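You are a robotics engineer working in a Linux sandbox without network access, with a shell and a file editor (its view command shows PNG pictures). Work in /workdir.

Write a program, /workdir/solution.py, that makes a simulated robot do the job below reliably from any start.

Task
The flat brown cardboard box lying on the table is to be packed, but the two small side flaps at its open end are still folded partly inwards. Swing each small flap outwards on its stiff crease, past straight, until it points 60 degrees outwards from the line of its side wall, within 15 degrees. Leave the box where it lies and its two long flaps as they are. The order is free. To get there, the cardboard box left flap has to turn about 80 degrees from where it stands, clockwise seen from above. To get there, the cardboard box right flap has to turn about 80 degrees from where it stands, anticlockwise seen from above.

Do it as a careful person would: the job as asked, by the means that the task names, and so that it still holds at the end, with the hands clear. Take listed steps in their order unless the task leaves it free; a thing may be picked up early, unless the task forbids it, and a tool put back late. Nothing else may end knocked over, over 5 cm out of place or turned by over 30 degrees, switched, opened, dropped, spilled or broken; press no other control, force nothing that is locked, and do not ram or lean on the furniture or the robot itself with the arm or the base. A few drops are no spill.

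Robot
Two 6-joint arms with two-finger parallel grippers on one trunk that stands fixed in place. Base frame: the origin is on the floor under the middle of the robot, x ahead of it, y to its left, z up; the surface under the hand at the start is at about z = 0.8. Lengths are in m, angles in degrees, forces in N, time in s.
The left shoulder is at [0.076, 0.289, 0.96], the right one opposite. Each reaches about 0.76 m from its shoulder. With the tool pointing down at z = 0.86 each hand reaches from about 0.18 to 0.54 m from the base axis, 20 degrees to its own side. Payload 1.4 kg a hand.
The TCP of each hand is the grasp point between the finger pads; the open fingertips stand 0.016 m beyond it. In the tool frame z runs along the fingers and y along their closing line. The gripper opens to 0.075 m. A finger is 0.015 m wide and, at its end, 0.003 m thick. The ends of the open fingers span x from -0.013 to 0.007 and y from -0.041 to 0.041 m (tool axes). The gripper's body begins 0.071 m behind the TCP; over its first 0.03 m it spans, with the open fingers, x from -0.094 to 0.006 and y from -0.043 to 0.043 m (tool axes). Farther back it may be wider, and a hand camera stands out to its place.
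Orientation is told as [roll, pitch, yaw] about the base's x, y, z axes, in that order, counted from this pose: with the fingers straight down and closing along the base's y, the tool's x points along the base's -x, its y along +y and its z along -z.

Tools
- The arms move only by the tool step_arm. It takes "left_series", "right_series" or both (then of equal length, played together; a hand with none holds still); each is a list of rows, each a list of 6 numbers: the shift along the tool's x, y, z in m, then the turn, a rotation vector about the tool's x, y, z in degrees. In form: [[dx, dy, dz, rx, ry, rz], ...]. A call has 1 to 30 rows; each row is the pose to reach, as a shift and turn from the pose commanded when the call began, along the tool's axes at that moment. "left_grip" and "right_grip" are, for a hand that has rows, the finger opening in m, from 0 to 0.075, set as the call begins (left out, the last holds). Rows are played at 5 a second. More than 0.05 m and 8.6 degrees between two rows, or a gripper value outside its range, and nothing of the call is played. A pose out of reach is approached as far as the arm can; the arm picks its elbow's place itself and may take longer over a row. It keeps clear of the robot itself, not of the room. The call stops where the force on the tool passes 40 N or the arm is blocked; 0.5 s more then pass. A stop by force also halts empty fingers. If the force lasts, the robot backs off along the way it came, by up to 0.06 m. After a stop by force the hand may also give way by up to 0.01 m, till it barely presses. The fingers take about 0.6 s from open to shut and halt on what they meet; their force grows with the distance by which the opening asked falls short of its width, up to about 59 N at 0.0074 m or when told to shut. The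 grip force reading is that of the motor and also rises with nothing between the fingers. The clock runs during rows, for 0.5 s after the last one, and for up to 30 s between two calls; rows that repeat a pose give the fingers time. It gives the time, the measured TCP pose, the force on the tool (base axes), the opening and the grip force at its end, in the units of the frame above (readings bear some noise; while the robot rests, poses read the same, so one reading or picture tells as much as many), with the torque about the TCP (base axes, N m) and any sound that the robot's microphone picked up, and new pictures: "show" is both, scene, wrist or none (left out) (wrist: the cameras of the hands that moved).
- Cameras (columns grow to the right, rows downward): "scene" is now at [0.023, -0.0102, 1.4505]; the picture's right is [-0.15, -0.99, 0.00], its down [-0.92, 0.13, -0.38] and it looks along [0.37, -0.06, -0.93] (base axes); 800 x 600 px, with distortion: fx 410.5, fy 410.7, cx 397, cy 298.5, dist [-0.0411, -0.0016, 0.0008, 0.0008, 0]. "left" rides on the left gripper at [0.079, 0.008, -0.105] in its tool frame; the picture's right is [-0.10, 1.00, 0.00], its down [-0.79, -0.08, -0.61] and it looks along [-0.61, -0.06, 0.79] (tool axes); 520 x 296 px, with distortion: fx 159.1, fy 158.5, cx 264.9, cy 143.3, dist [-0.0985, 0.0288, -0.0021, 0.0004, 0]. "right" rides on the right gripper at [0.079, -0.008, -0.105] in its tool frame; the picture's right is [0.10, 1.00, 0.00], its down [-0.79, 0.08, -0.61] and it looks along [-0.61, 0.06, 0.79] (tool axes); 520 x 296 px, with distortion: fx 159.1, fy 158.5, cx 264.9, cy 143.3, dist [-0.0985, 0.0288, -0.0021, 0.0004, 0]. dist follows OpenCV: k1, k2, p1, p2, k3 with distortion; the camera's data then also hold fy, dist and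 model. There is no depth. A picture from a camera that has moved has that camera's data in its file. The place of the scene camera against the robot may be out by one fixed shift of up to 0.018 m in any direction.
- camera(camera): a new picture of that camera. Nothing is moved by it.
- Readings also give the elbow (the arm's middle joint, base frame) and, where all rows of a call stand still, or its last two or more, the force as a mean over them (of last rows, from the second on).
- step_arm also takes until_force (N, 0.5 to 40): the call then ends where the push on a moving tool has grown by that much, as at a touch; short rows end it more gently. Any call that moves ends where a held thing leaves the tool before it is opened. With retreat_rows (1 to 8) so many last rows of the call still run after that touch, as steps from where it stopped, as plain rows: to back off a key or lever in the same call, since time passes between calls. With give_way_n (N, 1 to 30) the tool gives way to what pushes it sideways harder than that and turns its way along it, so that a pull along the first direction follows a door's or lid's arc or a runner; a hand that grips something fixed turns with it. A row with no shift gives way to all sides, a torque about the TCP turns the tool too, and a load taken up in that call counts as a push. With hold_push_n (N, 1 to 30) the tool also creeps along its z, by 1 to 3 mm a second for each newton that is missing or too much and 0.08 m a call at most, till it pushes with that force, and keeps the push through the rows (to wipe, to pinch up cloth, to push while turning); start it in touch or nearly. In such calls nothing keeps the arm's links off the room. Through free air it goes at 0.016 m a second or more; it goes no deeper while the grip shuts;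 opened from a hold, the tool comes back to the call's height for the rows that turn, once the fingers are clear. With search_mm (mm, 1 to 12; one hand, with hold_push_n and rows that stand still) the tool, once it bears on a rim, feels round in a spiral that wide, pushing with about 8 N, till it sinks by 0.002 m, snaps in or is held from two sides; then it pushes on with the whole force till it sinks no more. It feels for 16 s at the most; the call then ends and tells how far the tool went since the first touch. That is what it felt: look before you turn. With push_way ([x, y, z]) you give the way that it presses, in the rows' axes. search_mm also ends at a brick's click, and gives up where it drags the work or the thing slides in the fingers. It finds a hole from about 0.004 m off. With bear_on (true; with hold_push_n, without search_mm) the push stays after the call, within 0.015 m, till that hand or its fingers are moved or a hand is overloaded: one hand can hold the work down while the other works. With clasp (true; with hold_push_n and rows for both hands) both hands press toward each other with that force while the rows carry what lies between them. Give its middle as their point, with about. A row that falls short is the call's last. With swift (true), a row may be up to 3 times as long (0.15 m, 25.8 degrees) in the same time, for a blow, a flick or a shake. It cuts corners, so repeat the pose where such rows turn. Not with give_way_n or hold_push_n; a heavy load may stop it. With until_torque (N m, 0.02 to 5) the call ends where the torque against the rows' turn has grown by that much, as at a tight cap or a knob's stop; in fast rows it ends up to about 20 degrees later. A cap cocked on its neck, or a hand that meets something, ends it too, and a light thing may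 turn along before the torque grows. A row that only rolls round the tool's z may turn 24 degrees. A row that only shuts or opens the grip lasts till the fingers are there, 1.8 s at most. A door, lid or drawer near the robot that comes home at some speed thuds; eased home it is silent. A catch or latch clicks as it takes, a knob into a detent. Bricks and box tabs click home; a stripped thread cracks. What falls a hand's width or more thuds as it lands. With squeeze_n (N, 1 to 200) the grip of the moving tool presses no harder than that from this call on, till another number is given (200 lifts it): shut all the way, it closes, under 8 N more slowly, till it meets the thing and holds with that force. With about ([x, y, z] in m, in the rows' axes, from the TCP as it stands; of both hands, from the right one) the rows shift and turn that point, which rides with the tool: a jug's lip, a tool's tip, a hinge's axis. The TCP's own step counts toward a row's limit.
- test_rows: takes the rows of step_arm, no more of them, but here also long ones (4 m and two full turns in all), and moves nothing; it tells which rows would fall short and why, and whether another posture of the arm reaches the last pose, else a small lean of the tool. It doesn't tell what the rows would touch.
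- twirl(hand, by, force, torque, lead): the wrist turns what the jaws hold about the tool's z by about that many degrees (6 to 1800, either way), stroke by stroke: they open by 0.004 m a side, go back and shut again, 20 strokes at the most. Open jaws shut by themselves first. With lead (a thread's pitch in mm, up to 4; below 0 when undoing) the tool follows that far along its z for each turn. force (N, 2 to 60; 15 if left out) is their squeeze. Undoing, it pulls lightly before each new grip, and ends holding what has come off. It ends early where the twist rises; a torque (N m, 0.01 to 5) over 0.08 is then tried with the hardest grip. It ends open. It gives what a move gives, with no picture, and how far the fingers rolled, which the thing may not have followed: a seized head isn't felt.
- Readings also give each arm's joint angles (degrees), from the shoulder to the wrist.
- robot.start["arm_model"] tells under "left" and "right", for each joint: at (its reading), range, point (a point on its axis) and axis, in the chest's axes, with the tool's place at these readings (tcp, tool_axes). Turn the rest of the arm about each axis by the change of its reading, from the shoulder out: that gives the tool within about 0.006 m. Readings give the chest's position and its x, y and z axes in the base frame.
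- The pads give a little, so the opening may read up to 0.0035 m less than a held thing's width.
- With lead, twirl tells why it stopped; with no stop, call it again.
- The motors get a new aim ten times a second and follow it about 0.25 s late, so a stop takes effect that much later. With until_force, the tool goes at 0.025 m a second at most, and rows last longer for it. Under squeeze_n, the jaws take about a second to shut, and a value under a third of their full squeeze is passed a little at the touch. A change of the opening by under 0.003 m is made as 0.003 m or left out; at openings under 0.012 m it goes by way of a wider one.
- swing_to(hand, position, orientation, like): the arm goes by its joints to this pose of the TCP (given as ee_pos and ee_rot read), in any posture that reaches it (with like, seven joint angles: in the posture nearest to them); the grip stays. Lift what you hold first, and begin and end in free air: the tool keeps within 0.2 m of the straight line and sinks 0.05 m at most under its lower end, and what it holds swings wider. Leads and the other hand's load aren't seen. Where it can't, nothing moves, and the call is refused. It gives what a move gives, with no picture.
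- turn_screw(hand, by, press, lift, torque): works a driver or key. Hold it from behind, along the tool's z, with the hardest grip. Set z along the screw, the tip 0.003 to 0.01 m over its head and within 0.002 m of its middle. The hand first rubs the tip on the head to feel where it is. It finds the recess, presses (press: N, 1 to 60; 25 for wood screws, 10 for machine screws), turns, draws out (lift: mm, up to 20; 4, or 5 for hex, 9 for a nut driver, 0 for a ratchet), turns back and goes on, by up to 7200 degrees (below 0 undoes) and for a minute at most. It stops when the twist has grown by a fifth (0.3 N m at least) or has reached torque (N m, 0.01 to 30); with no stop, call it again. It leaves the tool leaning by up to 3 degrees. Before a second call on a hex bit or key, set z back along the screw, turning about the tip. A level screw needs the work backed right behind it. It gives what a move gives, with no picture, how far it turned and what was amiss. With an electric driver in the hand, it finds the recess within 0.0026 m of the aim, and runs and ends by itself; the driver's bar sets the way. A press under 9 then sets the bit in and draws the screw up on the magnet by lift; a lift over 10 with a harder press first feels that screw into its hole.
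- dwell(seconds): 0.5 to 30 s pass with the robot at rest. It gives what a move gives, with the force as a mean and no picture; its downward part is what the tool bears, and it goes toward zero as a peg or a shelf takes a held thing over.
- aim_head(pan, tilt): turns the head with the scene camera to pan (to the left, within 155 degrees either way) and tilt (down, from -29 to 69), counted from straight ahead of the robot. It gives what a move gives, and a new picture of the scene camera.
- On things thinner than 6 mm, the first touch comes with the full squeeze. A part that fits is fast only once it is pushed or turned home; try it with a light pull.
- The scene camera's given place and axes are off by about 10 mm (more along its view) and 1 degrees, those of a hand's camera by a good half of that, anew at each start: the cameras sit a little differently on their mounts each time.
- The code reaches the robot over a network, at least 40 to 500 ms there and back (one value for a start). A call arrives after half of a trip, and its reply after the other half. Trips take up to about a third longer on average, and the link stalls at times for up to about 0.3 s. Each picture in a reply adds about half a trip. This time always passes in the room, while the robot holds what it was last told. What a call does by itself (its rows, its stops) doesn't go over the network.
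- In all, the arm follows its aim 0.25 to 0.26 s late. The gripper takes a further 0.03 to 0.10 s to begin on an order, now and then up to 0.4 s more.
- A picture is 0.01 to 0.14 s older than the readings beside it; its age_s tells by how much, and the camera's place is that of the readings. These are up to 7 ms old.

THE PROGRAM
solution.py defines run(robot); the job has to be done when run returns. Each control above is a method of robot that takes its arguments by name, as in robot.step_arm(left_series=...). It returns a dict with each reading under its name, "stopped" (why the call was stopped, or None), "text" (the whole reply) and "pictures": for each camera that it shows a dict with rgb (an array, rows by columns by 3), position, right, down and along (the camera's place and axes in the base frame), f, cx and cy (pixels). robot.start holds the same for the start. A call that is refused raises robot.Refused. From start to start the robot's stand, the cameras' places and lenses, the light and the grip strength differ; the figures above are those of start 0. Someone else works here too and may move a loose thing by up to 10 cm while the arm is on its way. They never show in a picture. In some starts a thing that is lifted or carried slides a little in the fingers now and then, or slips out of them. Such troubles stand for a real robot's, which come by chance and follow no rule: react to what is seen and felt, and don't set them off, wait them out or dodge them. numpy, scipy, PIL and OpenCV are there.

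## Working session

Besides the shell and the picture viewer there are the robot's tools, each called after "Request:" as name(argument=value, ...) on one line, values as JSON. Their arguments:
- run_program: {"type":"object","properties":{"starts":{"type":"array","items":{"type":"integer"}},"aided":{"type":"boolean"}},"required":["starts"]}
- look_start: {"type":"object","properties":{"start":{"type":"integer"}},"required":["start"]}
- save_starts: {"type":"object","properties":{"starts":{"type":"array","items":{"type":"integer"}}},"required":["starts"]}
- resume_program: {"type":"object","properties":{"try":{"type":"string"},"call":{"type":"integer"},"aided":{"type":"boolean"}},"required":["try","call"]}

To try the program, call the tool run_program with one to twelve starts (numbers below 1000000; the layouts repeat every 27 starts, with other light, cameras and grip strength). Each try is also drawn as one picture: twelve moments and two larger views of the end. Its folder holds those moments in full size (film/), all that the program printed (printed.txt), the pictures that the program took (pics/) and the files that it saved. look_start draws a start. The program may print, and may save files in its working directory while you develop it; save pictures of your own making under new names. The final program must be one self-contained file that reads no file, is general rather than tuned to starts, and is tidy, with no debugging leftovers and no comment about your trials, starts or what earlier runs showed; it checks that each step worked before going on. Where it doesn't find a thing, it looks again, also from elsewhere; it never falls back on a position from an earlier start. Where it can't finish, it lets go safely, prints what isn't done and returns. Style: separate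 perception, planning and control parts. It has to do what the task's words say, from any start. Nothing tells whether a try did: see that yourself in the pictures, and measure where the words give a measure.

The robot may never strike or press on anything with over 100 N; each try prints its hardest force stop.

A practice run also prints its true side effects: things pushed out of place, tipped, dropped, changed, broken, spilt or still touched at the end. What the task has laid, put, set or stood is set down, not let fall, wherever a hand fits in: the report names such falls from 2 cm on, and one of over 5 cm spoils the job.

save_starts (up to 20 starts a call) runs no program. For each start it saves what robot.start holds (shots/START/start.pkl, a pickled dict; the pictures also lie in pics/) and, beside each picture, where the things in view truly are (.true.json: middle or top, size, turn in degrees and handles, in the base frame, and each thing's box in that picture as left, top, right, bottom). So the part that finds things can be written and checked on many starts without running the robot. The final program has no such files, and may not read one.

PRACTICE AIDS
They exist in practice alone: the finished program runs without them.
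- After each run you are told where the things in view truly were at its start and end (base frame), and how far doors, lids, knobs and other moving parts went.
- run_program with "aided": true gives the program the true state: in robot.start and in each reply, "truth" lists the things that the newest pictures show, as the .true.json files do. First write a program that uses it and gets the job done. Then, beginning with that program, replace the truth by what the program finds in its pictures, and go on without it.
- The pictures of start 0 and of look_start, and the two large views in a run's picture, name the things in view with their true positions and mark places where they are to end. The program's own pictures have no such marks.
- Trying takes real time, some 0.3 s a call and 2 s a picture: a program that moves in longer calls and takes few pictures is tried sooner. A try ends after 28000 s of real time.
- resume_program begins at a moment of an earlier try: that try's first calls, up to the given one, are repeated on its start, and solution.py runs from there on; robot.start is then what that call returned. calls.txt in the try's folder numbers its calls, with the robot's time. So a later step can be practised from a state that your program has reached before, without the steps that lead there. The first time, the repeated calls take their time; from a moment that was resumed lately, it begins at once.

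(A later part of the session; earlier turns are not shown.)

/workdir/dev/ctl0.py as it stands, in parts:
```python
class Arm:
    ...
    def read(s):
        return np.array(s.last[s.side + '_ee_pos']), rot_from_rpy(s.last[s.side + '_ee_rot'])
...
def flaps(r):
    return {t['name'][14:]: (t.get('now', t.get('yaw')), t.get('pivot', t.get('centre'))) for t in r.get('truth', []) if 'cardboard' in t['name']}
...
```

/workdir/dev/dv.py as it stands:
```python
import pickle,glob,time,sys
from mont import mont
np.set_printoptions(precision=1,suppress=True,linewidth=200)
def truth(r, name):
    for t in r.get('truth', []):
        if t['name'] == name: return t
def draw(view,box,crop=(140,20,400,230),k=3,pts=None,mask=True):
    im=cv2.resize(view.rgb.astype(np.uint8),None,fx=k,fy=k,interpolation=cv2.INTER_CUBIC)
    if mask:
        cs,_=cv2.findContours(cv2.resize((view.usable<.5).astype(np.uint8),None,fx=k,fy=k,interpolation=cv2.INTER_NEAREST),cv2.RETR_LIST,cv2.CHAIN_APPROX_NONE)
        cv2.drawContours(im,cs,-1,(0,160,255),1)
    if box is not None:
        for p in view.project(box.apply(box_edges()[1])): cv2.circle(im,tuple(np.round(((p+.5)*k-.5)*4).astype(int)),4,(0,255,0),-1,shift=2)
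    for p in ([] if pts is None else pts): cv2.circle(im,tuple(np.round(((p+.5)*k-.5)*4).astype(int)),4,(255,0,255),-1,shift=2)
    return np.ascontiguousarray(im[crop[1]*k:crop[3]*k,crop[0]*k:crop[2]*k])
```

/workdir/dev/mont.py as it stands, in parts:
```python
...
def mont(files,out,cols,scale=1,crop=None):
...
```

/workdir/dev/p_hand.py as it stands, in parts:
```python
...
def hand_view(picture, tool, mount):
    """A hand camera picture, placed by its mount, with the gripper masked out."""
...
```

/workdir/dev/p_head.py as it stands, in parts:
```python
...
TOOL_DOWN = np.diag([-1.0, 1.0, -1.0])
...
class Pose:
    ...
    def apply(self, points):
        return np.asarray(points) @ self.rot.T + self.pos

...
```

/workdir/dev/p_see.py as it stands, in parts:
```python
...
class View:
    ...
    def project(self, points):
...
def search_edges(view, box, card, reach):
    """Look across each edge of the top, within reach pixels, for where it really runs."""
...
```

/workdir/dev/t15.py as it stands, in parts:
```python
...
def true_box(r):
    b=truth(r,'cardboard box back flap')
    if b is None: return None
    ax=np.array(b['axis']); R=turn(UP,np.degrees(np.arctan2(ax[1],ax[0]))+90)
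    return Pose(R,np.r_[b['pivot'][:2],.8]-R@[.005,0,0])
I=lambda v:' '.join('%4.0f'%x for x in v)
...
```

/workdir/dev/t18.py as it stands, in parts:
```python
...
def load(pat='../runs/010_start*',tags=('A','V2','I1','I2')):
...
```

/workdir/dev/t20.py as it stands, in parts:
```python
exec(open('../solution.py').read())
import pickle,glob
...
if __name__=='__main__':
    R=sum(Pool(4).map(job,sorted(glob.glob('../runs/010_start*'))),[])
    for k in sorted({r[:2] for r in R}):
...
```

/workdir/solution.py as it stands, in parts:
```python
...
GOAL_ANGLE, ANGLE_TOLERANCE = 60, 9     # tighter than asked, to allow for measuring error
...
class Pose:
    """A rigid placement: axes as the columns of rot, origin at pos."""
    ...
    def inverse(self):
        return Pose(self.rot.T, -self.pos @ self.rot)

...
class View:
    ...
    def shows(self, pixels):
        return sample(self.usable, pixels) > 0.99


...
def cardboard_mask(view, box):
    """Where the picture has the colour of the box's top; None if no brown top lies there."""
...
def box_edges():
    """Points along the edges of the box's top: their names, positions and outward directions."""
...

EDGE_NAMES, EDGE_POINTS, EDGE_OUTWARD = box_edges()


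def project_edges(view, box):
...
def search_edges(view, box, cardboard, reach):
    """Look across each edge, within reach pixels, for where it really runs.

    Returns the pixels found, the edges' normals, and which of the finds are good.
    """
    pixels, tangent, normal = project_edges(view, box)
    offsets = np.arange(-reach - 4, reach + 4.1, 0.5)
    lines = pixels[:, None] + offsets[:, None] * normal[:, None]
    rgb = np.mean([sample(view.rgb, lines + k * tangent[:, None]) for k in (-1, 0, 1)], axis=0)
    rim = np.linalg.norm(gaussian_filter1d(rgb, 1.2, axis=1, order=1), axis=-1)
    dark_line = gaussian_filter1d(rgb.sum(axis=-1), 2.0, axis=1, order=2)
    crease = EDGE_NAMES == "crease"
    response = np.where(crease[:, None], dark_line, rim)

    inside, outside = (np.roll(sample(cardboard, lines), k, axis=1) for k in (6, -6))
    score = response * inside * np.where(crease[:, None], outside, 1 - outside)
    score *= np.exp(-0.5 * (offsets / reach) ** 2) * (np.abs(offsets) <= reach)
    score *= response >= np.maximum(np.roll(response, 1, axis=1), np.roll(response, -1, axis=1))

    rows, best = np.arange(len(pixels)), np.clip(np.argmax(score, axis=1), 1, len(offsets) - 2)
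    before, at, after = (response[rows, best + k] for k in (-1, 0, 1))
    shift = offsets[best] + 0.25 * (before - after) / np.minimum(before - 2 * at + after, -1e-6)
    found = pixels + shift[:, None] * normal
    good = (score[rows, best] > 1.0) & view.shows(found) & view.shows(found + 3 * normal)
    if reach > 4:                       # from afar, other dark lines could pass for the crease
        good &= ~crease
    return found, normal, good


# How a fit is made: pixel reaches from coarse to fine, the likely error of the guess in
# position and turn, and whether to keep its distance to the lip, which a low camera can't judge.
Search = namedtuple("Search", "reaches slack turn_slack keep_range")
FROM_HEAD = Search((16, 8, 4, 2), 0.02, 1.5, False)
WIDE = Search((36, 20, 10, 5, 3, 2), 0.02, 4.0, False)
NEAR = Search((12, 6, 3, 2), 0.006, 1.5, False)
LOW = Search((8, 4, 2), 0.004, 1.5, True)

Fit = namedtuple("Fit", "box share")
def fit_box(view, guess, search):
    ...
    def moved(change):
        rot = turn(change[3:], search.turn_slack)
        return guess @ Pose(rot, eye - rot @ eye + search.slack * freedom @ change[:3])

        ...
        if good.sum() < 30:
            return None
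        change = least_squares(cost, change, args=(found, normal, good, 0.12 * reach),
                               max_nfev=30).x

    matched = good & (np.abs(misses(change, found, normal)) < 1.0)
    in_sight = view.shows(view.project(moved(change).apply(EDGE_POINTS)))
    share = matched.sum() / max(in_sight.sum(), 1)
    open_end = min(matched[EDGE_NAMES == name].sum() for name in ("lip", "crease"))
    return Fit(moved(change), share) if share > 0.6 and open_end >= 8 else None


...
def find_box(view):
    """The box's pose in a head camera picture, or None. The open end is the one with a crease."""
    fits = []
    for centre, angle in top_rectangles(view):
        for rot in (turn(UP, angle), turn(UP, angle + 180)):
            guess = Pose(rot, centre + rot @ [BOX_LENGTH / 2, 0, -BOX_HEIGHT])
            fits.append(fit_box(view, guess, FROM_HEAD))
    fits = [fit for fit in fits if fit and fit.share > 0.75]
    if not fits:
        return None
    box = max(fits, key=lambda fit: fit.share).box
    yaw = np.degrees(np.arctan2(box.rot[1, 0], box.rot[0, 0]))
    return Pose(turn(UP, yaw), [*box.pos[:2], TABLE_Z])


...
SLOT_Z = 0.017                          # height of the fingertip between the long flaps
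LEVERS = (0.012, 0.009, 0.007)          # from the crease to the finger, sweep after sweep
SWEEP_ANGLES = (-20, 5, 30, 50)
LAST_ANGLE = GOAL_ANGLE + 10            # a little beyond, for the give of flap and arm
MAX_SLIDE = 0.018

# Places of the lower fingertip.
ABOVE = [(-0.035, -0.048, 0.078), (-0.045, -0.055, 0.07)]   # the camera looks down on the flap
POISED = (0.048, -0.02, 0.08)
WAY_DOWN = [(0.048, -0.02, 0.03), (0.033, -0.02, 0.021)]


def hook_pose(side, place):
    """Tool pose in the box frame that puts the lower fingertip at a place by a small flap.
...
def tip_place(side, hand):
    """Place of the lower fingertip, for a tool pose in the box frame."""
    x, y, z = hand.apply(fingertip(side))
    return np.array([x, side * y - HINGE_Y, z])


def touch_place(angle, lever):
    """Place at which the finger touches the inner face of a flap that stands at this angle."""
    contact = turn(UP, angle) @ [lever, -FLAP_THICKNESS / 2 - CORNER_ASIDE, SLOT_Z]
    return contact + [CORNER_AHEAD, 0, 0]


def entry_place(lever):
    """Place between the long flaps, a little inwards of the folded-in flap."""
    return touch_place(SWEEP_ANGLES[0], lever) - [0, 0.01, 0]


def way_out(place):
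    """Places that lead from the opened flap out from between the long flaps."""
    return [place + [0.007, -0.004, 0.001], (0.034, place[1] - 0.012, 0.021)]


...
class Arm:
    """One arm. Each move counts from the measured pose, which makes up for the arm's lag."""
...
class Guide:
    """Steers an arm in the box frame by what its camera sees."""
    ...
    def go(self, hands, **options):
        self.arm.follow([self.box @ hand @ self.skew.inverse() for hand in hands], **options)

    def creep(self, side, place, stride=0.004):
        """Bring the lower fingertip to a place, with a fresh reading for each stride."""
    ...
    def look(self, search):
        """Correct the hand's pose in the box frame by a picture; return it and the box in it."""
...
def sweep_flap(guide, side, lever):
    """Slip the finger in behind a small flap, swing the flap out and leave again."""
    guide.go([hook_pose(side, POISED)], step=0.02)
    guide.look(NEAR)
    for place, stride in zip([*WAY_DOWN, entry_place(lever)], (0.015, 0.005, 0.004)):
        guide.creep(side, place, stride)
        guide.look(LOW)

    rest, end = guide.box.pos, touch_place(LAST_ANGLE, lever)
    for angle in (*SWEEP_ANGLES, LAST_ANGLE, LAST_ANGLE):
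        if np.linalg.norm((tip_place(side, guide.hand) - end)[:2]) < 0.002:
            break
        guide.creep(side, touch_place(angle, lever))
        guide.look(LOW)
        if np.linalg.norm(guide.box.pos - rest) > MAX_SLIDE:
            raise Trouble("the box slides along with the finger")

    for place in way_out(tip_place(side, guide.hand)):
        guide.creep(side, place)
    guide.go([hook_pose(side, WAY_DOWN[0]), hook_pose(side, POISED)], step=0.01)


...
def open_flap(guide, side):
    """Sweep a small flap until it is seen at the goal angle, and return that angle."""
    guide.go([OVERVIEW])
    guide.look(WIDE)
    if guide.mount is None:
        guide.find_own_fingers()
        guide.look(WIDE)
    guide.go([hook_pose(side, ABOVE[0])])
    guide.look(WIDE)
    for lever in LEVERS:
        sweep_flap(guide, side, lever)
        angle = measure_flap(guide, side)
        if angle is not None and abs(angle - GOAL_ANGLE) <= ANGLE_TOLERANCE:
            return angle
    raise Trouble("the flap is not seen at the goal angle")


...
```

View /tmp/m.png

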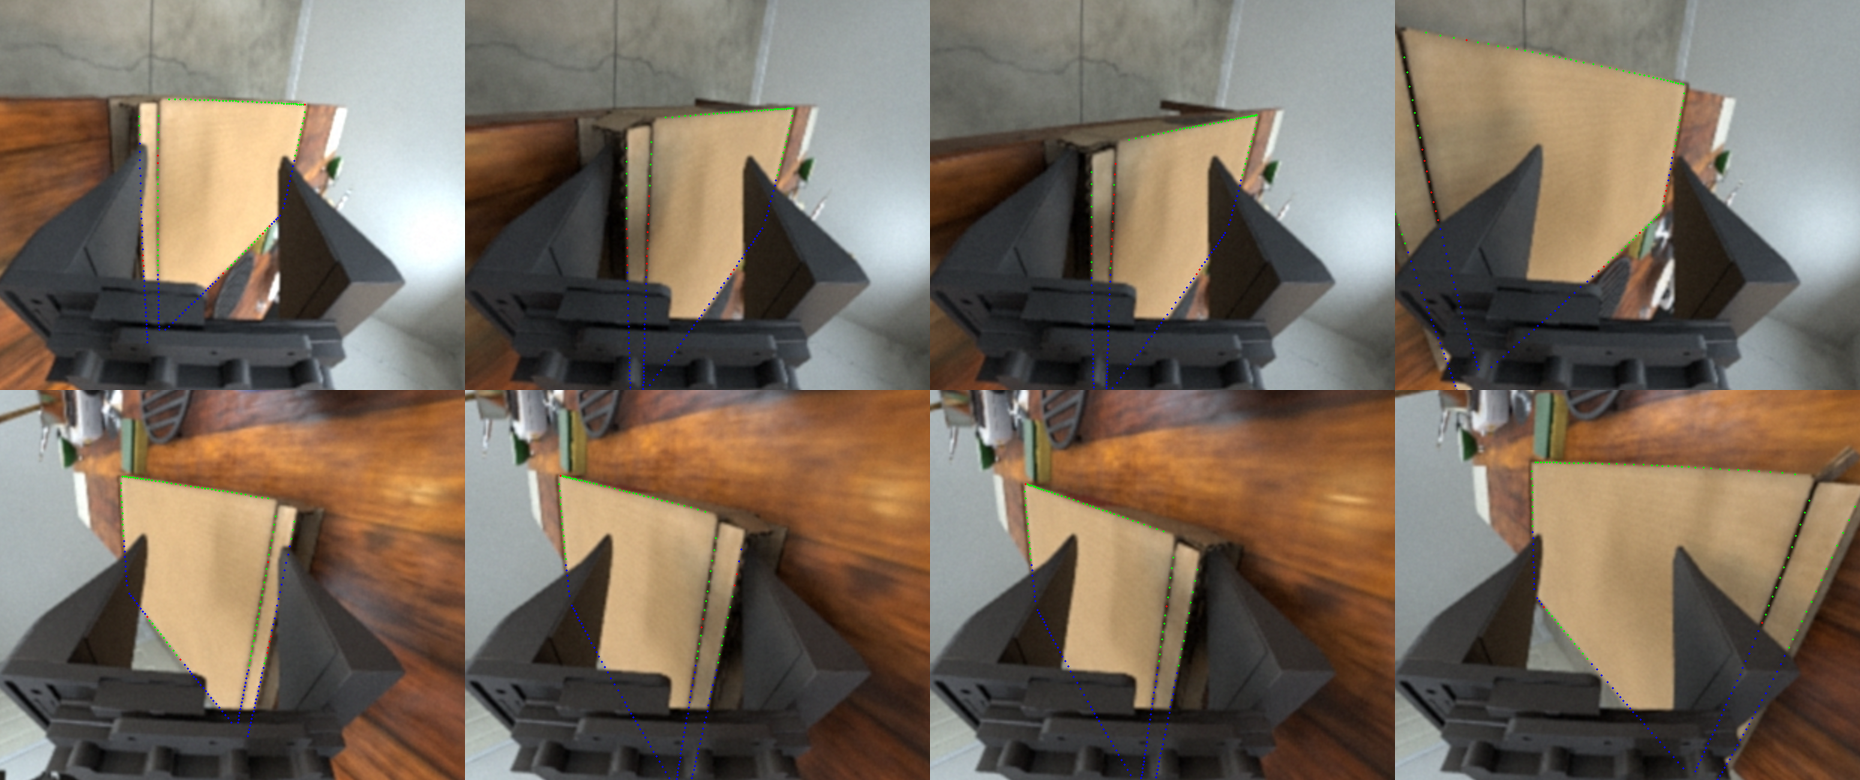

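```bash
cd /workdir/dev; cp ../solution.py final.py; python - <<'EOF'
s=open('final.py').read()
def rep(a,b):
    global s
    assert s.count(a)==1,(s.count(a),a); s=s.replace(a,b)
rep('''# How a fit is made: pixel reaches from coarse to fine, the likely error of the guess in
# position and turn, and whether to keep its distance to the lip, which a low camera can't judge.
Search = namedtuple("Search", "reaches slack turn_slack keep_range")
FROM_HEAD = Search((16, 8, 4, 2), 0.02, 1.5, False)
WIDE = Search((36, 20, 10, 5, 3, 2), 0.02, 4.0, False)
NEAR = Search((12, 6, 3, 2), 0.006, 1.5, False)
LOW = Search((8, 4, 2), 0.004, 1.5, True)
''','''# reaches: pixels searched, from coarse to fine; slack, turn_slack: likely errors of the guess;
# keep_range: keep the guessed distance to the lip, which a low camera can hardly judge;
# open_end: how many points of lip and crease have to match.
Search = namedtuple("Search", "reaches slack turn_slack keep_range open_end")
FROM_HEAD = Search((16, 8, 4, 2), 0.02, 1.5, False, 50)
WIDE = Search((36, 20, 10, 5, 3, 2), 0.025, 4.0, False, 15)
NEAR = Search((12, 6, 3, 2), 0.006, 1.5, False, 15)
LOW = Search((8, 4, 2), 0.004, 1.5, True, 0)
''')
rep('''    open_end = min(matched[EDGE_NAMES == name].sum() for name in ("lip", "crease"))
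    return Fit(moved(change), share) if share > 0.6 and open_end >= 8 else None
''','''    open_end = matched[np.isin(EDGE_NAMES, ("lip", "crease"))].sum()
    return Fit(moved(change), share) if share > 0.63 and open_end >= search.open_end else None
''')
rep('''    fits = [fit for fit in fits if fit and fit.share > 0.75]
    if not fits:
        return None
    box = max(fits, key=lambda fit: fit.share).box
''','''    if not any(fits):
        return None
    box = max(filter(None, fits), key=lambda fit: fit.share).box
''')
rep('''ABOVE = [(-0.035, -0.048, 0.078), (-0.045, -0.055, 0.07)]   # the camera looks down on the flap
POISED = (0.048, -0.02, 0.08)
WAY_DOWN = [(0.048, -0.02, 0.03), (0.033, -0.02, 0.021)]
''','''ARRIVAL = (-0.01, -0.055, 0.1)
POISED = (0.07, -0.02, 0.078)
WAY_DOWN = [(0.048, -0.02, 0.03), (0.033, -0.02, 0.021)]
ABOVE = [(-0.04, -0.045, 0.075), (-0.03, -0.058, 0.07)]     # the camera looks down on the flap
''')
rep("guide.go([hook_pose(side, ABOVE[0])])","guide.go([hook_pose(side, ARRIVAL)])")
open('final.py','w').write(s)
EOF
cat > e8.py <<'EOF'


import pickle
LOG=[]; _look=Guide.look; _run=run; _play=Arm.play; _init=Guide.__init__; CUR={}
_P=lambda p:(p.rot,p.pos)
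def _i(self,*a): _init(self,*a); CUR['g']=self
def _l(self,search):
    before=_P(self.hand); h=self.hand; s=0 if abs(h.rot[2,1])<.5 else (1 if h.rot[2,1]<0 else -1)
    p=tip_place(s,h)
    name='O' if s==0 else 'S1' if search is WIDE else ('A' if p[0]>0 else 'I2') if search is NEAR else 'V2' if p[0]>.04 else 'V3' if p[0]>.025 else 'V4' if p[1]<-.012 else 'C'
    try: out=_look(self,search)
    except Trouble: LOG.append(((s,name+'!'),self.arm.reply,dict(fail=_P(self.box),skew=_P(self.skew),mount=self.mount and _P(self.mount)))); raise
    mount=(self.box@Pose(*before)).inverse()@out[0].pose
    LOG.append(((s,name),self.arm.reply,dict(box=_P(self.box),skew=_P(self.skew),mount=_P(self.mount or mount),before=before,hand=_P(self.hand),share=CUR['share'])))
    return out
_fit=fit_box
def fit_box(*a):
    f=_fit(*a); CUR['share']=f and f.share; return f
def _p(self,*a,**k):
    _play(self,*a,**k)
    if 'g' in CUR: LOG.append((('step',''),{k:v for k,v in self.reply.items() if k not in('pictures','text')},dict(hand0=_P(CUR['g'].hand))))
Guide.look=_l; Arm.play=_p; Guide.__init__=_i
def run(robot):
    try: _run(robot)
    finally: pickle.dump(LOG,open('log.pkl','wb'))
EOF
cat final.py e8.py > ../solution.py
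```

```text
(no output)
```

Request:
run_program(starts=[8,9,10], aided=true)

```text
start 8: the program ran to its end; ended at 169 s after 120 calls; force stops 0; side effects: none; picture: runs/011_start8/film.png
truly, at the start (base frame, m): cardboard box left flap middle [0.357, 0.102, 0.819], turned to -20.0 degrees (shut -90.0, open 60.0); cardboard box back flap middle [0.445, 0.007, 0.837], turned to 4.0 degrees (shut -90.0, open 60.0); cardboard box front flap middle [0.445, 0.007, 0.802], turned to -0.9 degrees (shut -90.0, open 60.0); tumbler middle [0.506, -0.244, 0.846], turned -135.0 degrees; cardboard box middle [0.602, 0.164, 0.819], turned -45.0 degrees; cereal bowl middle [0.644, -0.177, 0.834], turned -135.0 degrees; kitchen timer dial middle [0.594, -0.339, 0.848], turned to 0.0 degrees (shut 0.0, open 355.0); kitchen timer middle [0.594, -0.339, 0.817], turned -135.0 degrees
truly, at the end (base frame, m): cardboard box left flap middle [0.353, 0.116, 0.819], turned to 60.0 degrees (shut -90.0, open 60.0); cardboard box right flap middle [0.548, -0.083, 0.819], turned to 60.0 degrees (shut -90.0, open 60.0); tumbler middle [0.506, -0.244, 0.846], turned -135.0 degrees; kitchen timer dial middle [0.594, -0.339, 0.848], turned to 0.0 degrees (shut 0.0, open 355.0); kitchen timer middle [0.594, -0.339, 0.817], turned -135.0 degrees
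truly, parts that move: cardboard box left flap turns from -90 (shut) to 60 (open) degrees: -20 at the start, -20 to 60 on the way, 60 at the end; cardboard box back flap turns from -90 (shut) to 60 (open) degrees: 4 at the start, 3.6 to 4 on the way, 3.6 at the end; cardboard box front flap turns from -90 (shut) to 60 (open) degrees: -0.9 at the start, -0.9 to -0.5 on the way, -0.5 at the end; kitchen timer dial turns from 0 (shut) to 355 (open) degrees: 0 at the start, 0 to 0 on the way, 0 at the end; cardboard box right flap turns from -90 (shut) to 60 (open) degrees: -20 at the start, -20 to 60 on the way, 60 at the end
The left flap points 60 degrees outwards.
The right flap points 60 degrees outwards.

start 9: the program ran to its end; ended at 151 s after 120 calls; force stops 0; side effects: none; picture: runs/011_start9/film.png
truly, at the start (base frame, m): cardboard box left flap middle [0.322, 0.066, 0.819], turned to -20.0 degrees (shut -90.0, open 60.0); cardboard box back flap middle [0.41, -0.028, 0.837], turned to 4.0 degrees (shut -90.0, open 60.0); cardboard box front flap middle [0.41, -0.028, 0.802], turned to -0.9 degrees (shut -90.0, open 60.0); tumbler middle [0.47, -0.279, 0.846], turned -135.0 degrees; cardboard box middle [0.567, 0.128, 0.819], turned -45.0 degrees; cereal bowl middle [0.608, -0.212, 0.834], turned -135.0 degrees; kitchen timer dial middle [0.559, -0.375, 0.848], turned to 0.0 degrees (shut 0.0, open 355.0); kitchen timer middle [0.559, -0.375, 0.817], turned -135.0 degrees
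truly, at the end (base frame, m): cardboard box left flap middle [0.318, 0.077, 0.819], turned to 60.0 degrees (shut -90.0, open 60.0); cardboard box right flap middle [0.515, -0.12, 0.819], turned to 60.0 degrees (shut -90.0, open 60.0); tumbler middle [0.47, -0.279, 0.846], turned -135.0 degrees; kitchen timer dial middle [0.559, -0.375, 0.848], turned to 0.0 degrees (shut 0.0, open 355.0); kitchen timer middle [0.559, -0.375, 0.817], turned -135.0 degrees; cardboard box back flap middle [0.41, -0.028, 0.837], turned to 3.7 degrees (shut -90.0, open 60.0); cardboard box front flap middle [0.41, -0.028, 0.802], turned to -0.7 degrees (shut -90.0, open 60.0); cereal bowl middle [0.608, -0.212, 0.834], turned -135.0 degrees
truly, parts that move: cardboard box left flap turns from -90 (shut) to 60 (open) degrees: -20 at the start, -20 to 60 on the way, 60 at the end; cardboard box back flap turns from -90 (shut) to 60 (open) degrees: 4 at the start, 3.7 to 4 on the way, 3.7 at the end; cardboard box front flap turns from -90 (shut) to 60 (open) degrees: -0.9 at the start, -0.9 to -0.7 on the way, -0.7 at the end; kitchen timer dial turns from 0 (shut) to 355 (open) degrees: 0 at the start, 0 to 0 on the way, 0 at the end; cardboard box right flap turns from -90 (shut) to 60 (open) degrees: -20 at the start, -20 to 60 on the way, 60 at the end; cutlery drawer slides from 0 (shut) to 330 (open) mm: 0 at the start, 0 to 0 on the way, 0 at the end
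The left flap points 58 degrees outwards.
The right flap points 60 degrees outwards.

start 10: the program ran to its end; ended at 209 s after 128 calls; force stops 0; side effects: none; picture: runs/011_start10/film.png
truly, at the start (base frame, m): cardboard box left flap middle [0.393, 0.137, 0.819], turned to -20.0 degrees (shut -90.0, open 60.0); cardboard box back flap middle [0.481, 0.042, 0.837], turned to 4.0 degrees (shut -90.0, open 60.0); cardboard box front flap middle [0.481, 0.042, 0.802], turned to -0.9 degrees (shut -90.0, open 60.0); tumbler middle [0.541, -0.209, 0.846], turned -135.0 degrees; cardboard box middle [0.637, 0.199, 0.819], turned -45.0 degrees; cereal bowl middle [0.679, -0.141, 0.834], turned -135.0 degrees; kitchen timer dial middle [0.629, -0.304, 0.848], turned to 0.0 degrees (shut 0.0, open 355.0); kitchen timer middle [0.629, -0.304, 0.817], turned -135.0 degrees
truly, at the end (base frame, m): cardboard box left flap middle [0.389, 0.151, 0.819], turned to 60.0 degrees (shut -90.0, open 60.0); cardboard box right flap middle [0.585, -0.047, 0.819], turned to 60.0 degrees (shut -90.0, open 60.0); tumbler middle [0.541, -0.209, 0.846], turned -135.0 degrees; kitchen timer dial middle [0.629, -0.304, 0.848], turned to 0.0 degrees (shut 0.0, open 355.0); kitchen timer middle [0.629, -0.304, 0.817], turned -135.0 degrees
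truly, parts that move: cardboard box left flap turns from -90 (shut) to 60 (open) degrees: -20 at the start, -20 to 60 on the way, 60 at the end; cardboard box back flap turns from -90 (shut) to 60 (open) degrees: 4 at the start, 3.4 to 4 on the way, 3.4 at the end; cardboard box front flap turns from -90 (shut) to 60 (open) degrees: -0.9 at the start, -0.9 to -0.3 on the way, -0.3 at the end; kitchen timer dial turns from 0 (shut) to 355 (open) degrees: 0 at the start, 0 to 0 on the way, 0 at the end; cutlery drawer slides from 0 (shut) to 330 (open) mm: 0 at the start, 0 to 0 on the way, 0 at the end; cardboard box right flap turns from -90 (shut) to 60 (open) degrees: -20 at the start, -20 to 60 on the way, 60 at the end
The left flap points 58 degrees outwards.
The right flap points 60 degrees outwards.
```

```bash
cd /workdir/dev; cat > t22.py <<'EOF'
exec(open('final.py').read())
import pickle,glob,sys
exec(open('dv.py').read()); 
def tool_pose(r,h): return Pose(Rotation.from_euler('xyz',r[h+'_ee_rot'],degrees=True).as_matrix()@TOOL_DOWN,r[h+'_ee_pos'])
exec('def true_box'+open('t15.py').read().split('def true_box')[1].split('if __name__')[0])
for d in sorted(glob.glob('../runs/%s_start*'%sys.argv[1])):
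    L=pickle.load(open(d+'/log.pkl','rb')); s=0; zs=[]; inn={}; sh={}; off={}; tb0=None; mv=[]; F=0
    for tag,r,kw in L:
        if tag[0]=='step':
            F=max(F,np.linalg.norm(r['right_ft_force']))
            if s:
                p=tip_place(s,Pose(*kw['hand0']))*1e3
                if p[0]<26 and p[2]<45: zs.append(p)
        if 'fail' in kw: print('   FAILED LOOK',tag)
        if 'box' not in kw: continue
        s=tag[0]; tb=true_box(r); tb0=tb0 or tb
        est=tip_place(s or 1,Pose(*kw['hand']))*1e3
        inn.setdefault(tag[1],[]).append(est-tip_place(s or 1,Pose(*kw['before']))*1e3); sh.setdefault(tag[1],[]).append(kw['share'])
        if tb and s and tag[1] in('S1','A','V4','I2'): off.setdefault(s,[]).append((est-tip_place(s,tb.inverse()@tool_pose(r,'right'))*1e3)[0])
        if tb and tag[1]=='I2': mv.append(I((tb0.inverse()@tb).pos[:2]*1e3))
    zs=np.array(zs); print(d[8:],'z %.1f..%.1f'%(zs[:,2].min(),zs[:,2].max()),'lip %.1f'%(36-zs[:,2]-(21.4-zs[:,0])*.73).min(),'umin %.1f'%zs[:,0].min(),'F %.0f'%F,'| inn',' '.join('%s:%d'%(k,np.linalg.norm(v,axis=1).max()) for k,v in inn.items()),'| sh',' '.join('%.2f'%min(v) for v in sh.values()),*(['| uoff',[I(v) for v in off.values()],mv] if off else []))
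EOF
python t22.py 011; cat ../runs/011_start10/calls.txt | head -8
```

```text
011_start10 z 9.0..21.5 lip 4.8 umin 7.4 F 9 | inn O:23 S1:13 A:3 V2:2 V3:0 V4:2 C:3 I2:8 | sh 0.94 0.94 0.97 0.98 0.97 0.76 0.69 0.90 | uoff ['   6    5    5    3', '   4    3    3    3'] ['  -3   -4', '  -4   -2']
011_start8 z 11.3..22.1 lip 7.8 umin 8.0 F 10 | inn O:34 S1:10 A:2 V2:2 V3:0 V4:1 C:2 I2:8 | sh 0.97 0.96 0.96 0.96 0.94 0.81 0.75 0.86 | uoff ['  -0   -1   -1   -1', '   4    3    3    3'] ['  -1   -3', '  -1   -3']
011_start9 z 11.1..20.7 lip 8.3 umin 8.6 F 9 | inn O:22 S1:5 A:3 V2:1 V3:1 V4:0 C:1 I2:5 | sh 0.97 0.96 0.97 0.97 0.97 0.92 0.78 0.89 | uoff ['   3    1    1    3', '  -0    0    0    0'] ['  -0   -1', '  -1   -1']
1 2.4 s step_arm
2 5.3 s step_arm
3 6.9 s aim_head
4 14.3 s step_arm
5 15.4 s step_arm
6 17.1 s step_arm
7 18.2 s step_arm
8 19.7 s step_arm
```

View /workdir/runs/011_start10/film.png

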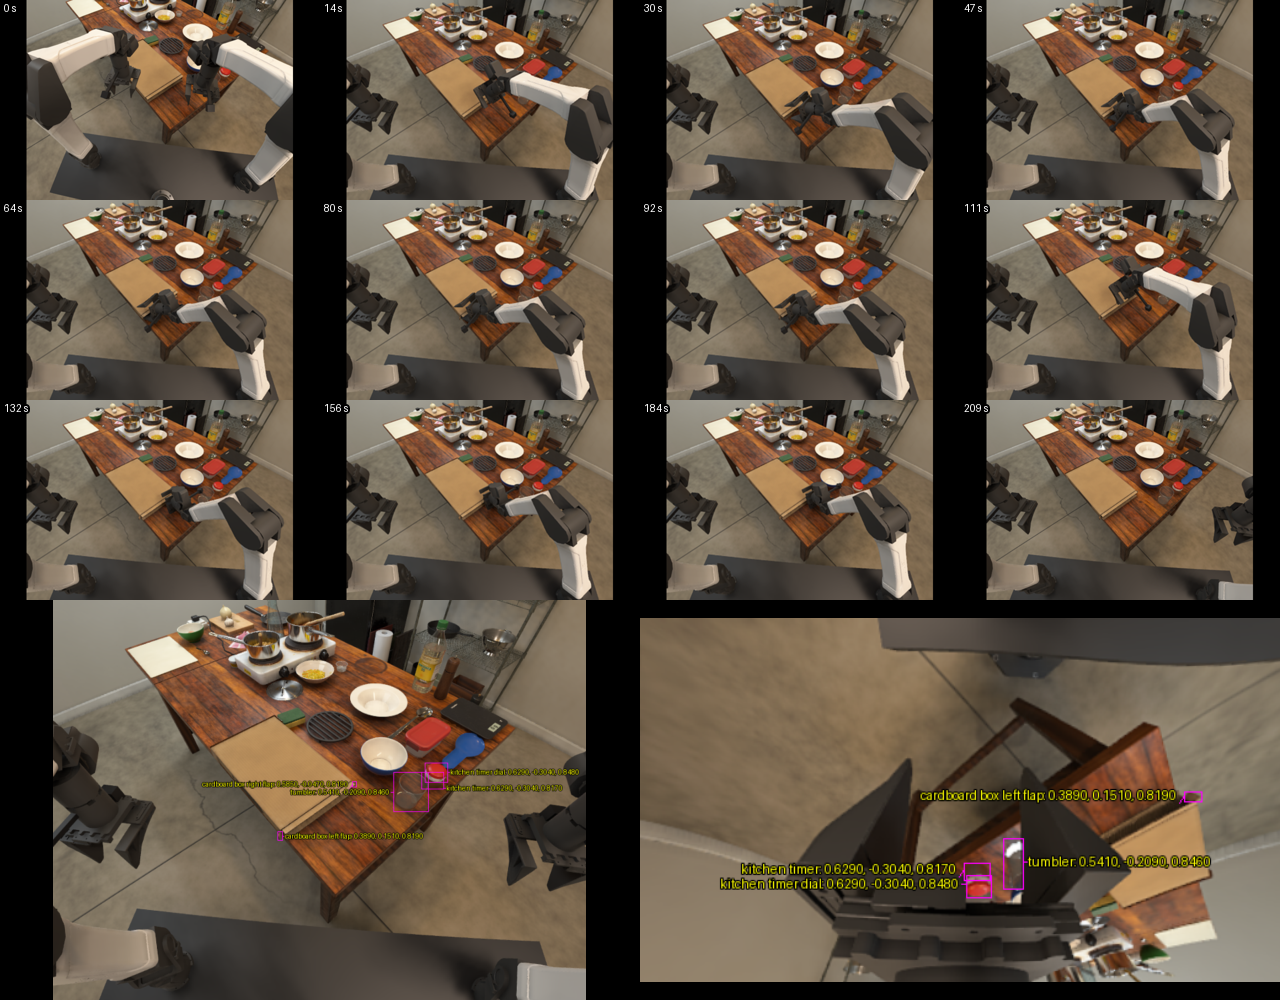

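```bash
cd /workdir/dev; cat > t23.py <<'EOF'
exec(open('t22.py').read().split('for d in sorted')[0])
ims=[]
for d in ('011_start10','011_start8'):
  L=pickle.load(open('../runs/%s/log.pkl'%d,'rb')); s=0; line=''
  for tag,r,kw in L:
    if tag[0]=='step' and s:
        p=tip_place(s,Pose(*kw['hand0']))*1e3
        if p[0]<36 and p[2]<45: line+='(%.0f %.0f %.0f)'%tuple(p)
    if 'box' in kw:
        s=tag[0]
        if tag[1] in('V3','V4','C'): line+=' %s%.2f '%(tag[1],kw['share'])
        if tag[1]=='I2': print(line); line=''
        if tag[1]=='C' and kw['share']<.78:
            T=tool_pose(r,'right')@Pose(*kw['skew']); V=hand_view(r['pictures']['right'],T,Pose(*kw['mount'])); box=Pose(*kw['box'])
            found,normal,good=search_edges(V,box,cardboard_mask(V,box),2); px=V.project(box.apply(EDGE_POINTS))
            m=good&(np.abs(np.sum((px-found)*normal,1))<1); vis=V.shows(px); k=4
            im=cv2.resize(V.rgb.astype(np.uint8),None,fx=k,fy=k,interpolation=cv2.INTER_CUBIC)
            for p,a,b in zip(px,m,vis): cv2.circle(im,tuple((p*k+1.5).round().astype(int)),2,(0,255,0) if a else (255,0,0) if b else (0,0,255),-1)
            ims.append(np.ascontiguousarray(im[70*k:240*k,190*k:350*k]))
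mont(ims[::max(1,len(ims)//3)][:3],'/tmp/m.png',3,.9)
EOF
python t23.py
```

```text
(35 -20 25)(33 -19 19)(33 -20 19)(33 -20 20)(32 -20 20) V30.97 (27 -20 24)(28 -19 17)(23 -18 19)(19 -18 17)(16 -17 19)(13 -16 17)(13 -16 17) V40.76 (12 -13 17)(13 -10 17)(13 -6 16)(13 -6 16) C0.72 (12 -4 17)(15 -2 15)(15 -1 15)(15 -1 15)(16 -1 14)(16 -1 14) C0.75 (15 1 16)(15 4 16)(14 4 17)(14 4 17) C0.70 (14 7 16)(12 8 18)(12 8 18) C0.69 (11 9 19)(8 10 22)(8 11 19)(8 11 17)(7 11 17) C0.70 (8 10 17)(8 10 17) C0.72 (9 8 15)(16 7 9)(14 5 19)(16 4 16)(20 2 16)(23 1 18)(27 0 20)(31 -2 20)(34 -4 21)
(32 -20 22)(32 -20 21)(32 -20 22)(32 -20 22) V31.01 (32 -20 19)(25 -19 21)(23 -19 20)(18 -18 17)(16 -17 18)(13 -16 18)(13 -16 18) V40.84 (13 -17 17)(14 -12 17)(14 -10 17)(12 -6 18)(12 -6 18) C0.79 (12 -5 18)(11 -2 19)(14 -0 17)(14 -0 17) C0.81 (14 2 17)(15 4 16)(16 5 16)(14 5 18)(14 5 18) C0.81 (11 6 17)(11 8 17)(11 8 17)(11 8 17) C0.81 (12 9 14)(9 10 17)(9 10 17) C0.81 (9 11 17)(9 11 17) C0.82 (9 9 17)(15 8 11)(17 6 15)(17 5 18)(20 4 18)(25 3 19)(27 0 20)(30 -2 22)(35 -3 21)
(33 -19 20)(33 -19 20) V30.94 (30 -19 20)(25 -18 22)(23 -18 18)(19 -17 18)(16 -17 18)(12 -16 18)(12 -16 18) V40.81 (13 -14 16)(12 -10 18)(12 -6 17)(12 -6 17) C0.80 (13 -5 15)(16 -1 13)(15 -1 14)(14 -1 18)(14 -1 18) C0.89 (15 0 17)(16 5 17)(15 4 17)(15 4 18) C0.82 (14 6 18)(12 8 20)(10 8 19)(11 9 18)(11 9 18) C0.75 (11 10 15)(9 10 16)(9 10 16) C0.76 (8 9 16)(8 9 17) C0.75 (8 8 16)(14 5 12)(16 5 16)(15 4 16)(18 2 19)(23 1 17)(25 0 19)(28 -1 19)(31 -4 20)(33 -5 22)
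(36 -19 24)(32 -20 23)(32 -20 21)(32 -20 21) V30.95 (32 -20 18)(24 -18 22)(23 -20 16)(19 -17 20)(17 -17 16)(10 -16 20)(13 -15 17)(13 -15 17) V40.91 (13 -15 16)(13 -10 16)(14 -7 16)(14 -7 16) C0.95 (14 -6 16)(14 -2 17)(14 -2 17) C0.98 (15 0 15)(13 5 18)(13 5 18) C0.97 (12 8 19)(12 8 18)(12 8 18) C0.99 (10 10 17)(9 10 17)(9 10 17) C0.95 (9 9 17)(15 6 11)(17 5 15)(17 5 17)(20 4 17)(23 3 21)(28 1 17)(30 -1 22)(34 -4 19)(34 -4 21)
```

View /tmp/m.png

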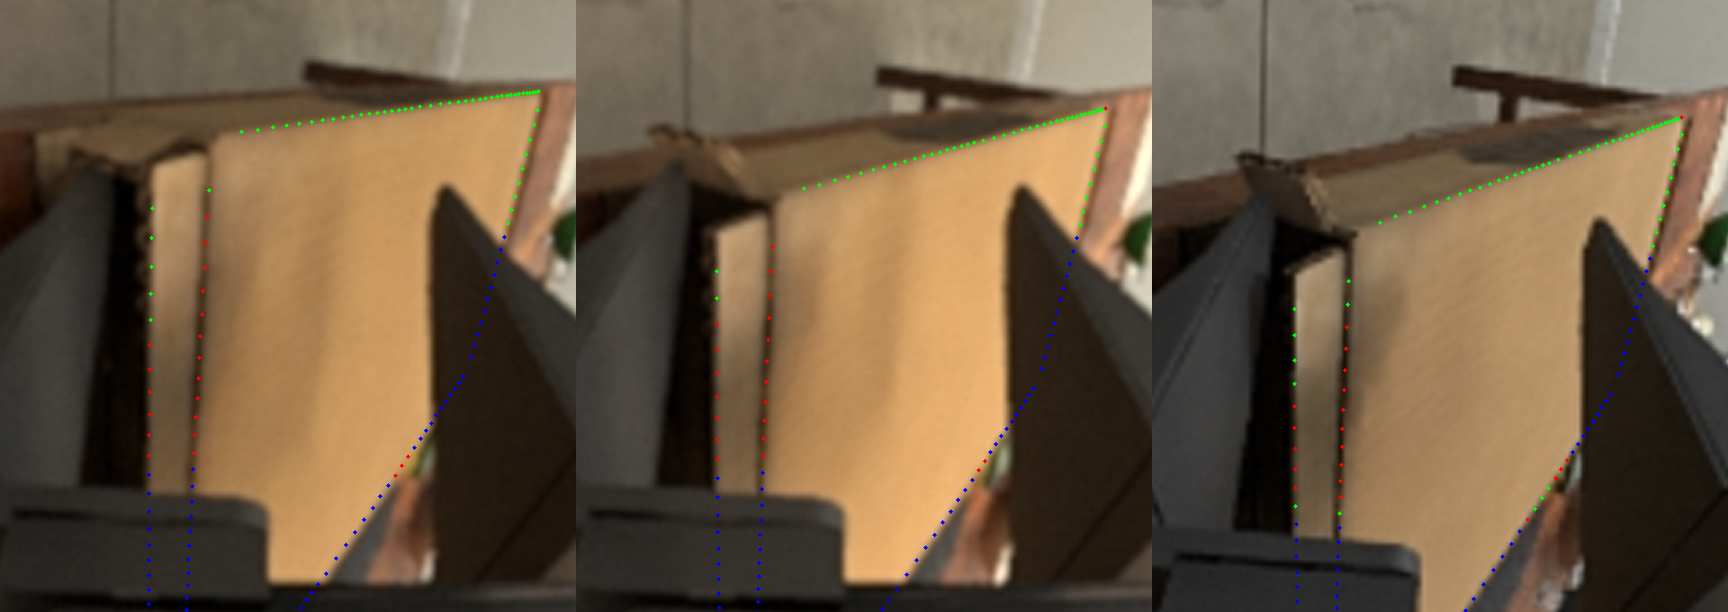

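```bash
cd /workdir/dev; python - <<'EOF'
s=open('final.py').read()
def rep(a,b):
    global s
    assert s.count(a)==1,(s.count(a),a); s=s.replace(a,b)
rep('''EDGE_NAMES, EDGE_POINTS, EDGE_OUTWARD = box_edges()
''','''EDGE_NAMES, EDGE_POINTS, EDGE_OUTWARD = box_edges()
AT_OPEN_END = np.isin(EDGE_NAMES, ("lip", "crease"))
''')
rep('''    score = response * inside * np.where(crease[:, None], outside, 1 - outside)
    score *= np.exp(-0.5 * (offsets / reach) ** 2) * (np.abs(offsets) <= reach)
''','''    colour_fits = inside * np.where(crease[:, None], outside, 1 - outside)
    if reach > 4:                       # from afar, other dark lines could pass for the crease
        colour_fits[crease] = 0
    else:                               # the hand's shadow may darken the long flap
        colour_fits[AT_OPEN_END] = np.maximum(colour_fits[AT_OPEN_END], 0.4)
    score = response * colour_fits * np.exp(-0.5 * (offsets / reach) ** 2)
    score *= np.abs(offsets) <= reach
''')
rep('''    if reach > 4:                       # from afar, other dark lines could pass for the crease
        good &= ~crease
    return found''','''    return found''')
rep('''    open_end = matched[np.isin(EDGE_NAMES, ("lip", "crease"))].sum()
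    return Fit(moved(change), share) if share > 0.63 and open_end >= search.open_end else None
''','''    if share < 0.7 or matched[AT_OPEN_END].sum() < search.open_end:
        return None
    return Fit(moved(change), share)
''')
rep('NEAR = Search((12, 6, 3, 2), 0.006, 1.5, False, 15)','NEAR = Search((18, 9, 4, 2), 0.008, 1.5, False, 15)')
rep('LOW = Search((8, 4, 2), 0.004, 1.5, True, 0)','LOW = Search((8, 4, 2), 0.004, 1.5, True, 8)')
rep('''LEVERS = (0.012, 0.009, 0.007)          # from the crease to the finger, sweep after sweep
SWEEP_ANGLES = (-20, 5, 30, 50)
LAST_ANGLE = GOAL_ANGLE + 10            # a little beyond, for the give of flap and arm
''','''LEVERS = (0.013, 0.01, 0.007)           # from the crease to the finger, sweep after sweep
SWEEP_ANGLES = (-20, 5, 30, 50, GOAL_ANGLE + 10)    # a little beyond, as arm and box give
''')
rep('''def entry_place(lever):
    """Place between the long flaps, a little inwards of the folded-in flap."""
    return touch_place(SWEEP_ANGLES[0], lever) - [0, 0.01, 0]


def way_out(place):
    """Places that lead from the opened flap out from between the long flaps."""
    return [place + [0.007, -0.004, 0.001], (0.034, place[1] - 0.012, 0.021)]
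''','''def sweep_places(lever):
    """The place at which the finger enters, and those along which it swings the flap.

    The finger never draws back on the way, since the joints' friction would make it bob.
    """
    places = np.array([touch_place(angle, lever) for angle in SWEEP_ANGLES])
    places[:, 0] = np.minimum.accumulate(places[:, 0])
    return places[0] - [0, 0.01, 0], places


def way_out(place):
    """Places that lead from the opened flap out from between the long flaps."""
    return [(place[0] + 0.005, place[1] - 0.003, SLOT_Z + 0.003),
            (0.034, place[1] - 0.012, SLOT_Z + 0.005)]
''')
rep('''    guide.go([hook_pose(side, POISED)], step=0.02)
    guide.look(NEAR)
    for place, stride in zip([*WAY_DOWN, entry_place(lever)], (0.015, 0.005, 0.004)):
        guide.creep(side, place, stride)
        guide.look(LOW)

    rest, end = guide.box.pos, touch_place(LAST_ANGLE, lever)
    for angle in (*SWEEP_ANGLES, LAST_ANGLE, LAST_ANGLE):
        if np.linalg.norm((tip_place(side, guide.hand) - end)[:2]) < 0.002:
            break
        guide.creep(side, touch_place(angle, lever))
        guide.look(LOW)
''','''    entry, arc = sweep_places(lever)
    guide.go([hook_pose(side, POISED)], step=0.02)
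    guide.look(NEAR)
    for place, stride in zip([*WAY_DOWN, entry], (0.015, 0.005, 0.004)):
        guide.creep(side, place, stride)
        guide.look(LOW)

    rest = guide.box.pos
    for place in [*arc, arc[-1]]:
        if np.linalg.norm((tip_place(side, guide.hand) - arc[-1])[:2]) < 0.002:
            break
        guide.creep(side, place)
        guide.look(LOW)
''')
open('final.py','w').write(s)
s=open('t20.py').read().replace("'../solution.py'","'final.py'").replace("'../runs/010_start*'","'../runs/01[01]_start*'")
open('t20.py','w').write(s)
EOF
OMP_NUM_THREADS=1 python t20.py
```

```text
('A', 0) 29 / 30 minshare 0.86 []
('A', 1) 28 / 30 minshare 0.84 []
('A', 2) 15 / 30 minshare 0.85 [(21, 0.94)]
('C', 0) 118 / 118 minshare 0.92 []
('C', 1) 117 / 118 minshare 0.92 [(6, 1.0), (6, 0.99), (6, 0.99)]
('C', 2) 0 / 118 minshare 0.00 []
('I1', 0) 24 / 24 minshare 0.94 []
('I1', 1) 24 / 24 minshare 0.90 []
('I1', 2) 0 / 24 minshare 0.00 []
('I2', 0) 30 / 30 minshare 0.91 []
('I2', 1) 30 / 30 minshare 0.91 []
('I2', 2) 0 / 30 minshare 0.00 []
('O', 0) 27 / 27 minshare 0.89 [(24, 0.89), (34, 0.94), (21, 0.91)]
('O', 1) 26 / 27 minshare 0.91 [(34, 0.94), (21, 0.91)]
('O', 2) 17 / 27 minshare 0.91 [(34, 0.94), (21, 0.91)]
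('O0', 0) 6 / 6 minshare 0.94 []
('O0', 1) 6 / 6 minshare 0.94 []
('O0', 2) 4 / 6 minshare 0.96 []
('S1', 0) 18 / 18 minshare 0.95 []
('S1', 1) 18 / 18 minshare 0.95 []
('S1', 2) 15 / 18 minshare 0.95 []
('V2', 0) 30 / 30 minshare 0.93 []
('V2', 1) 30 / 30 minshare 0.93 [(8, 0.98), (9, 0.94), (9, 0.98)]
('V2', 2) 6 / 30 minshare 0.94 [(7, 0.96), (7, 0.96), (7, 0.96), (6, 1.0), (6, 0.94), (7, 0.97)]
('V3', 0) 30 / 30 minshare 0.93 []
('V3', 1) 30 / 30 minshare 0.92 []
('V3', 2) 5 / 30 minshare 0.71 [(6, 0.95), (10, 0.83), (11, 0.71), (6, 0.91)]
('V4', 0) 30 / 30 minshare 0.91 []
('V4', 1) 30 / 30 minshare 0.90 []
('V4', 2) 0 / 30 minshare 0.00 []
('head', 0) 6 / 6 minshare 0.00 []
```

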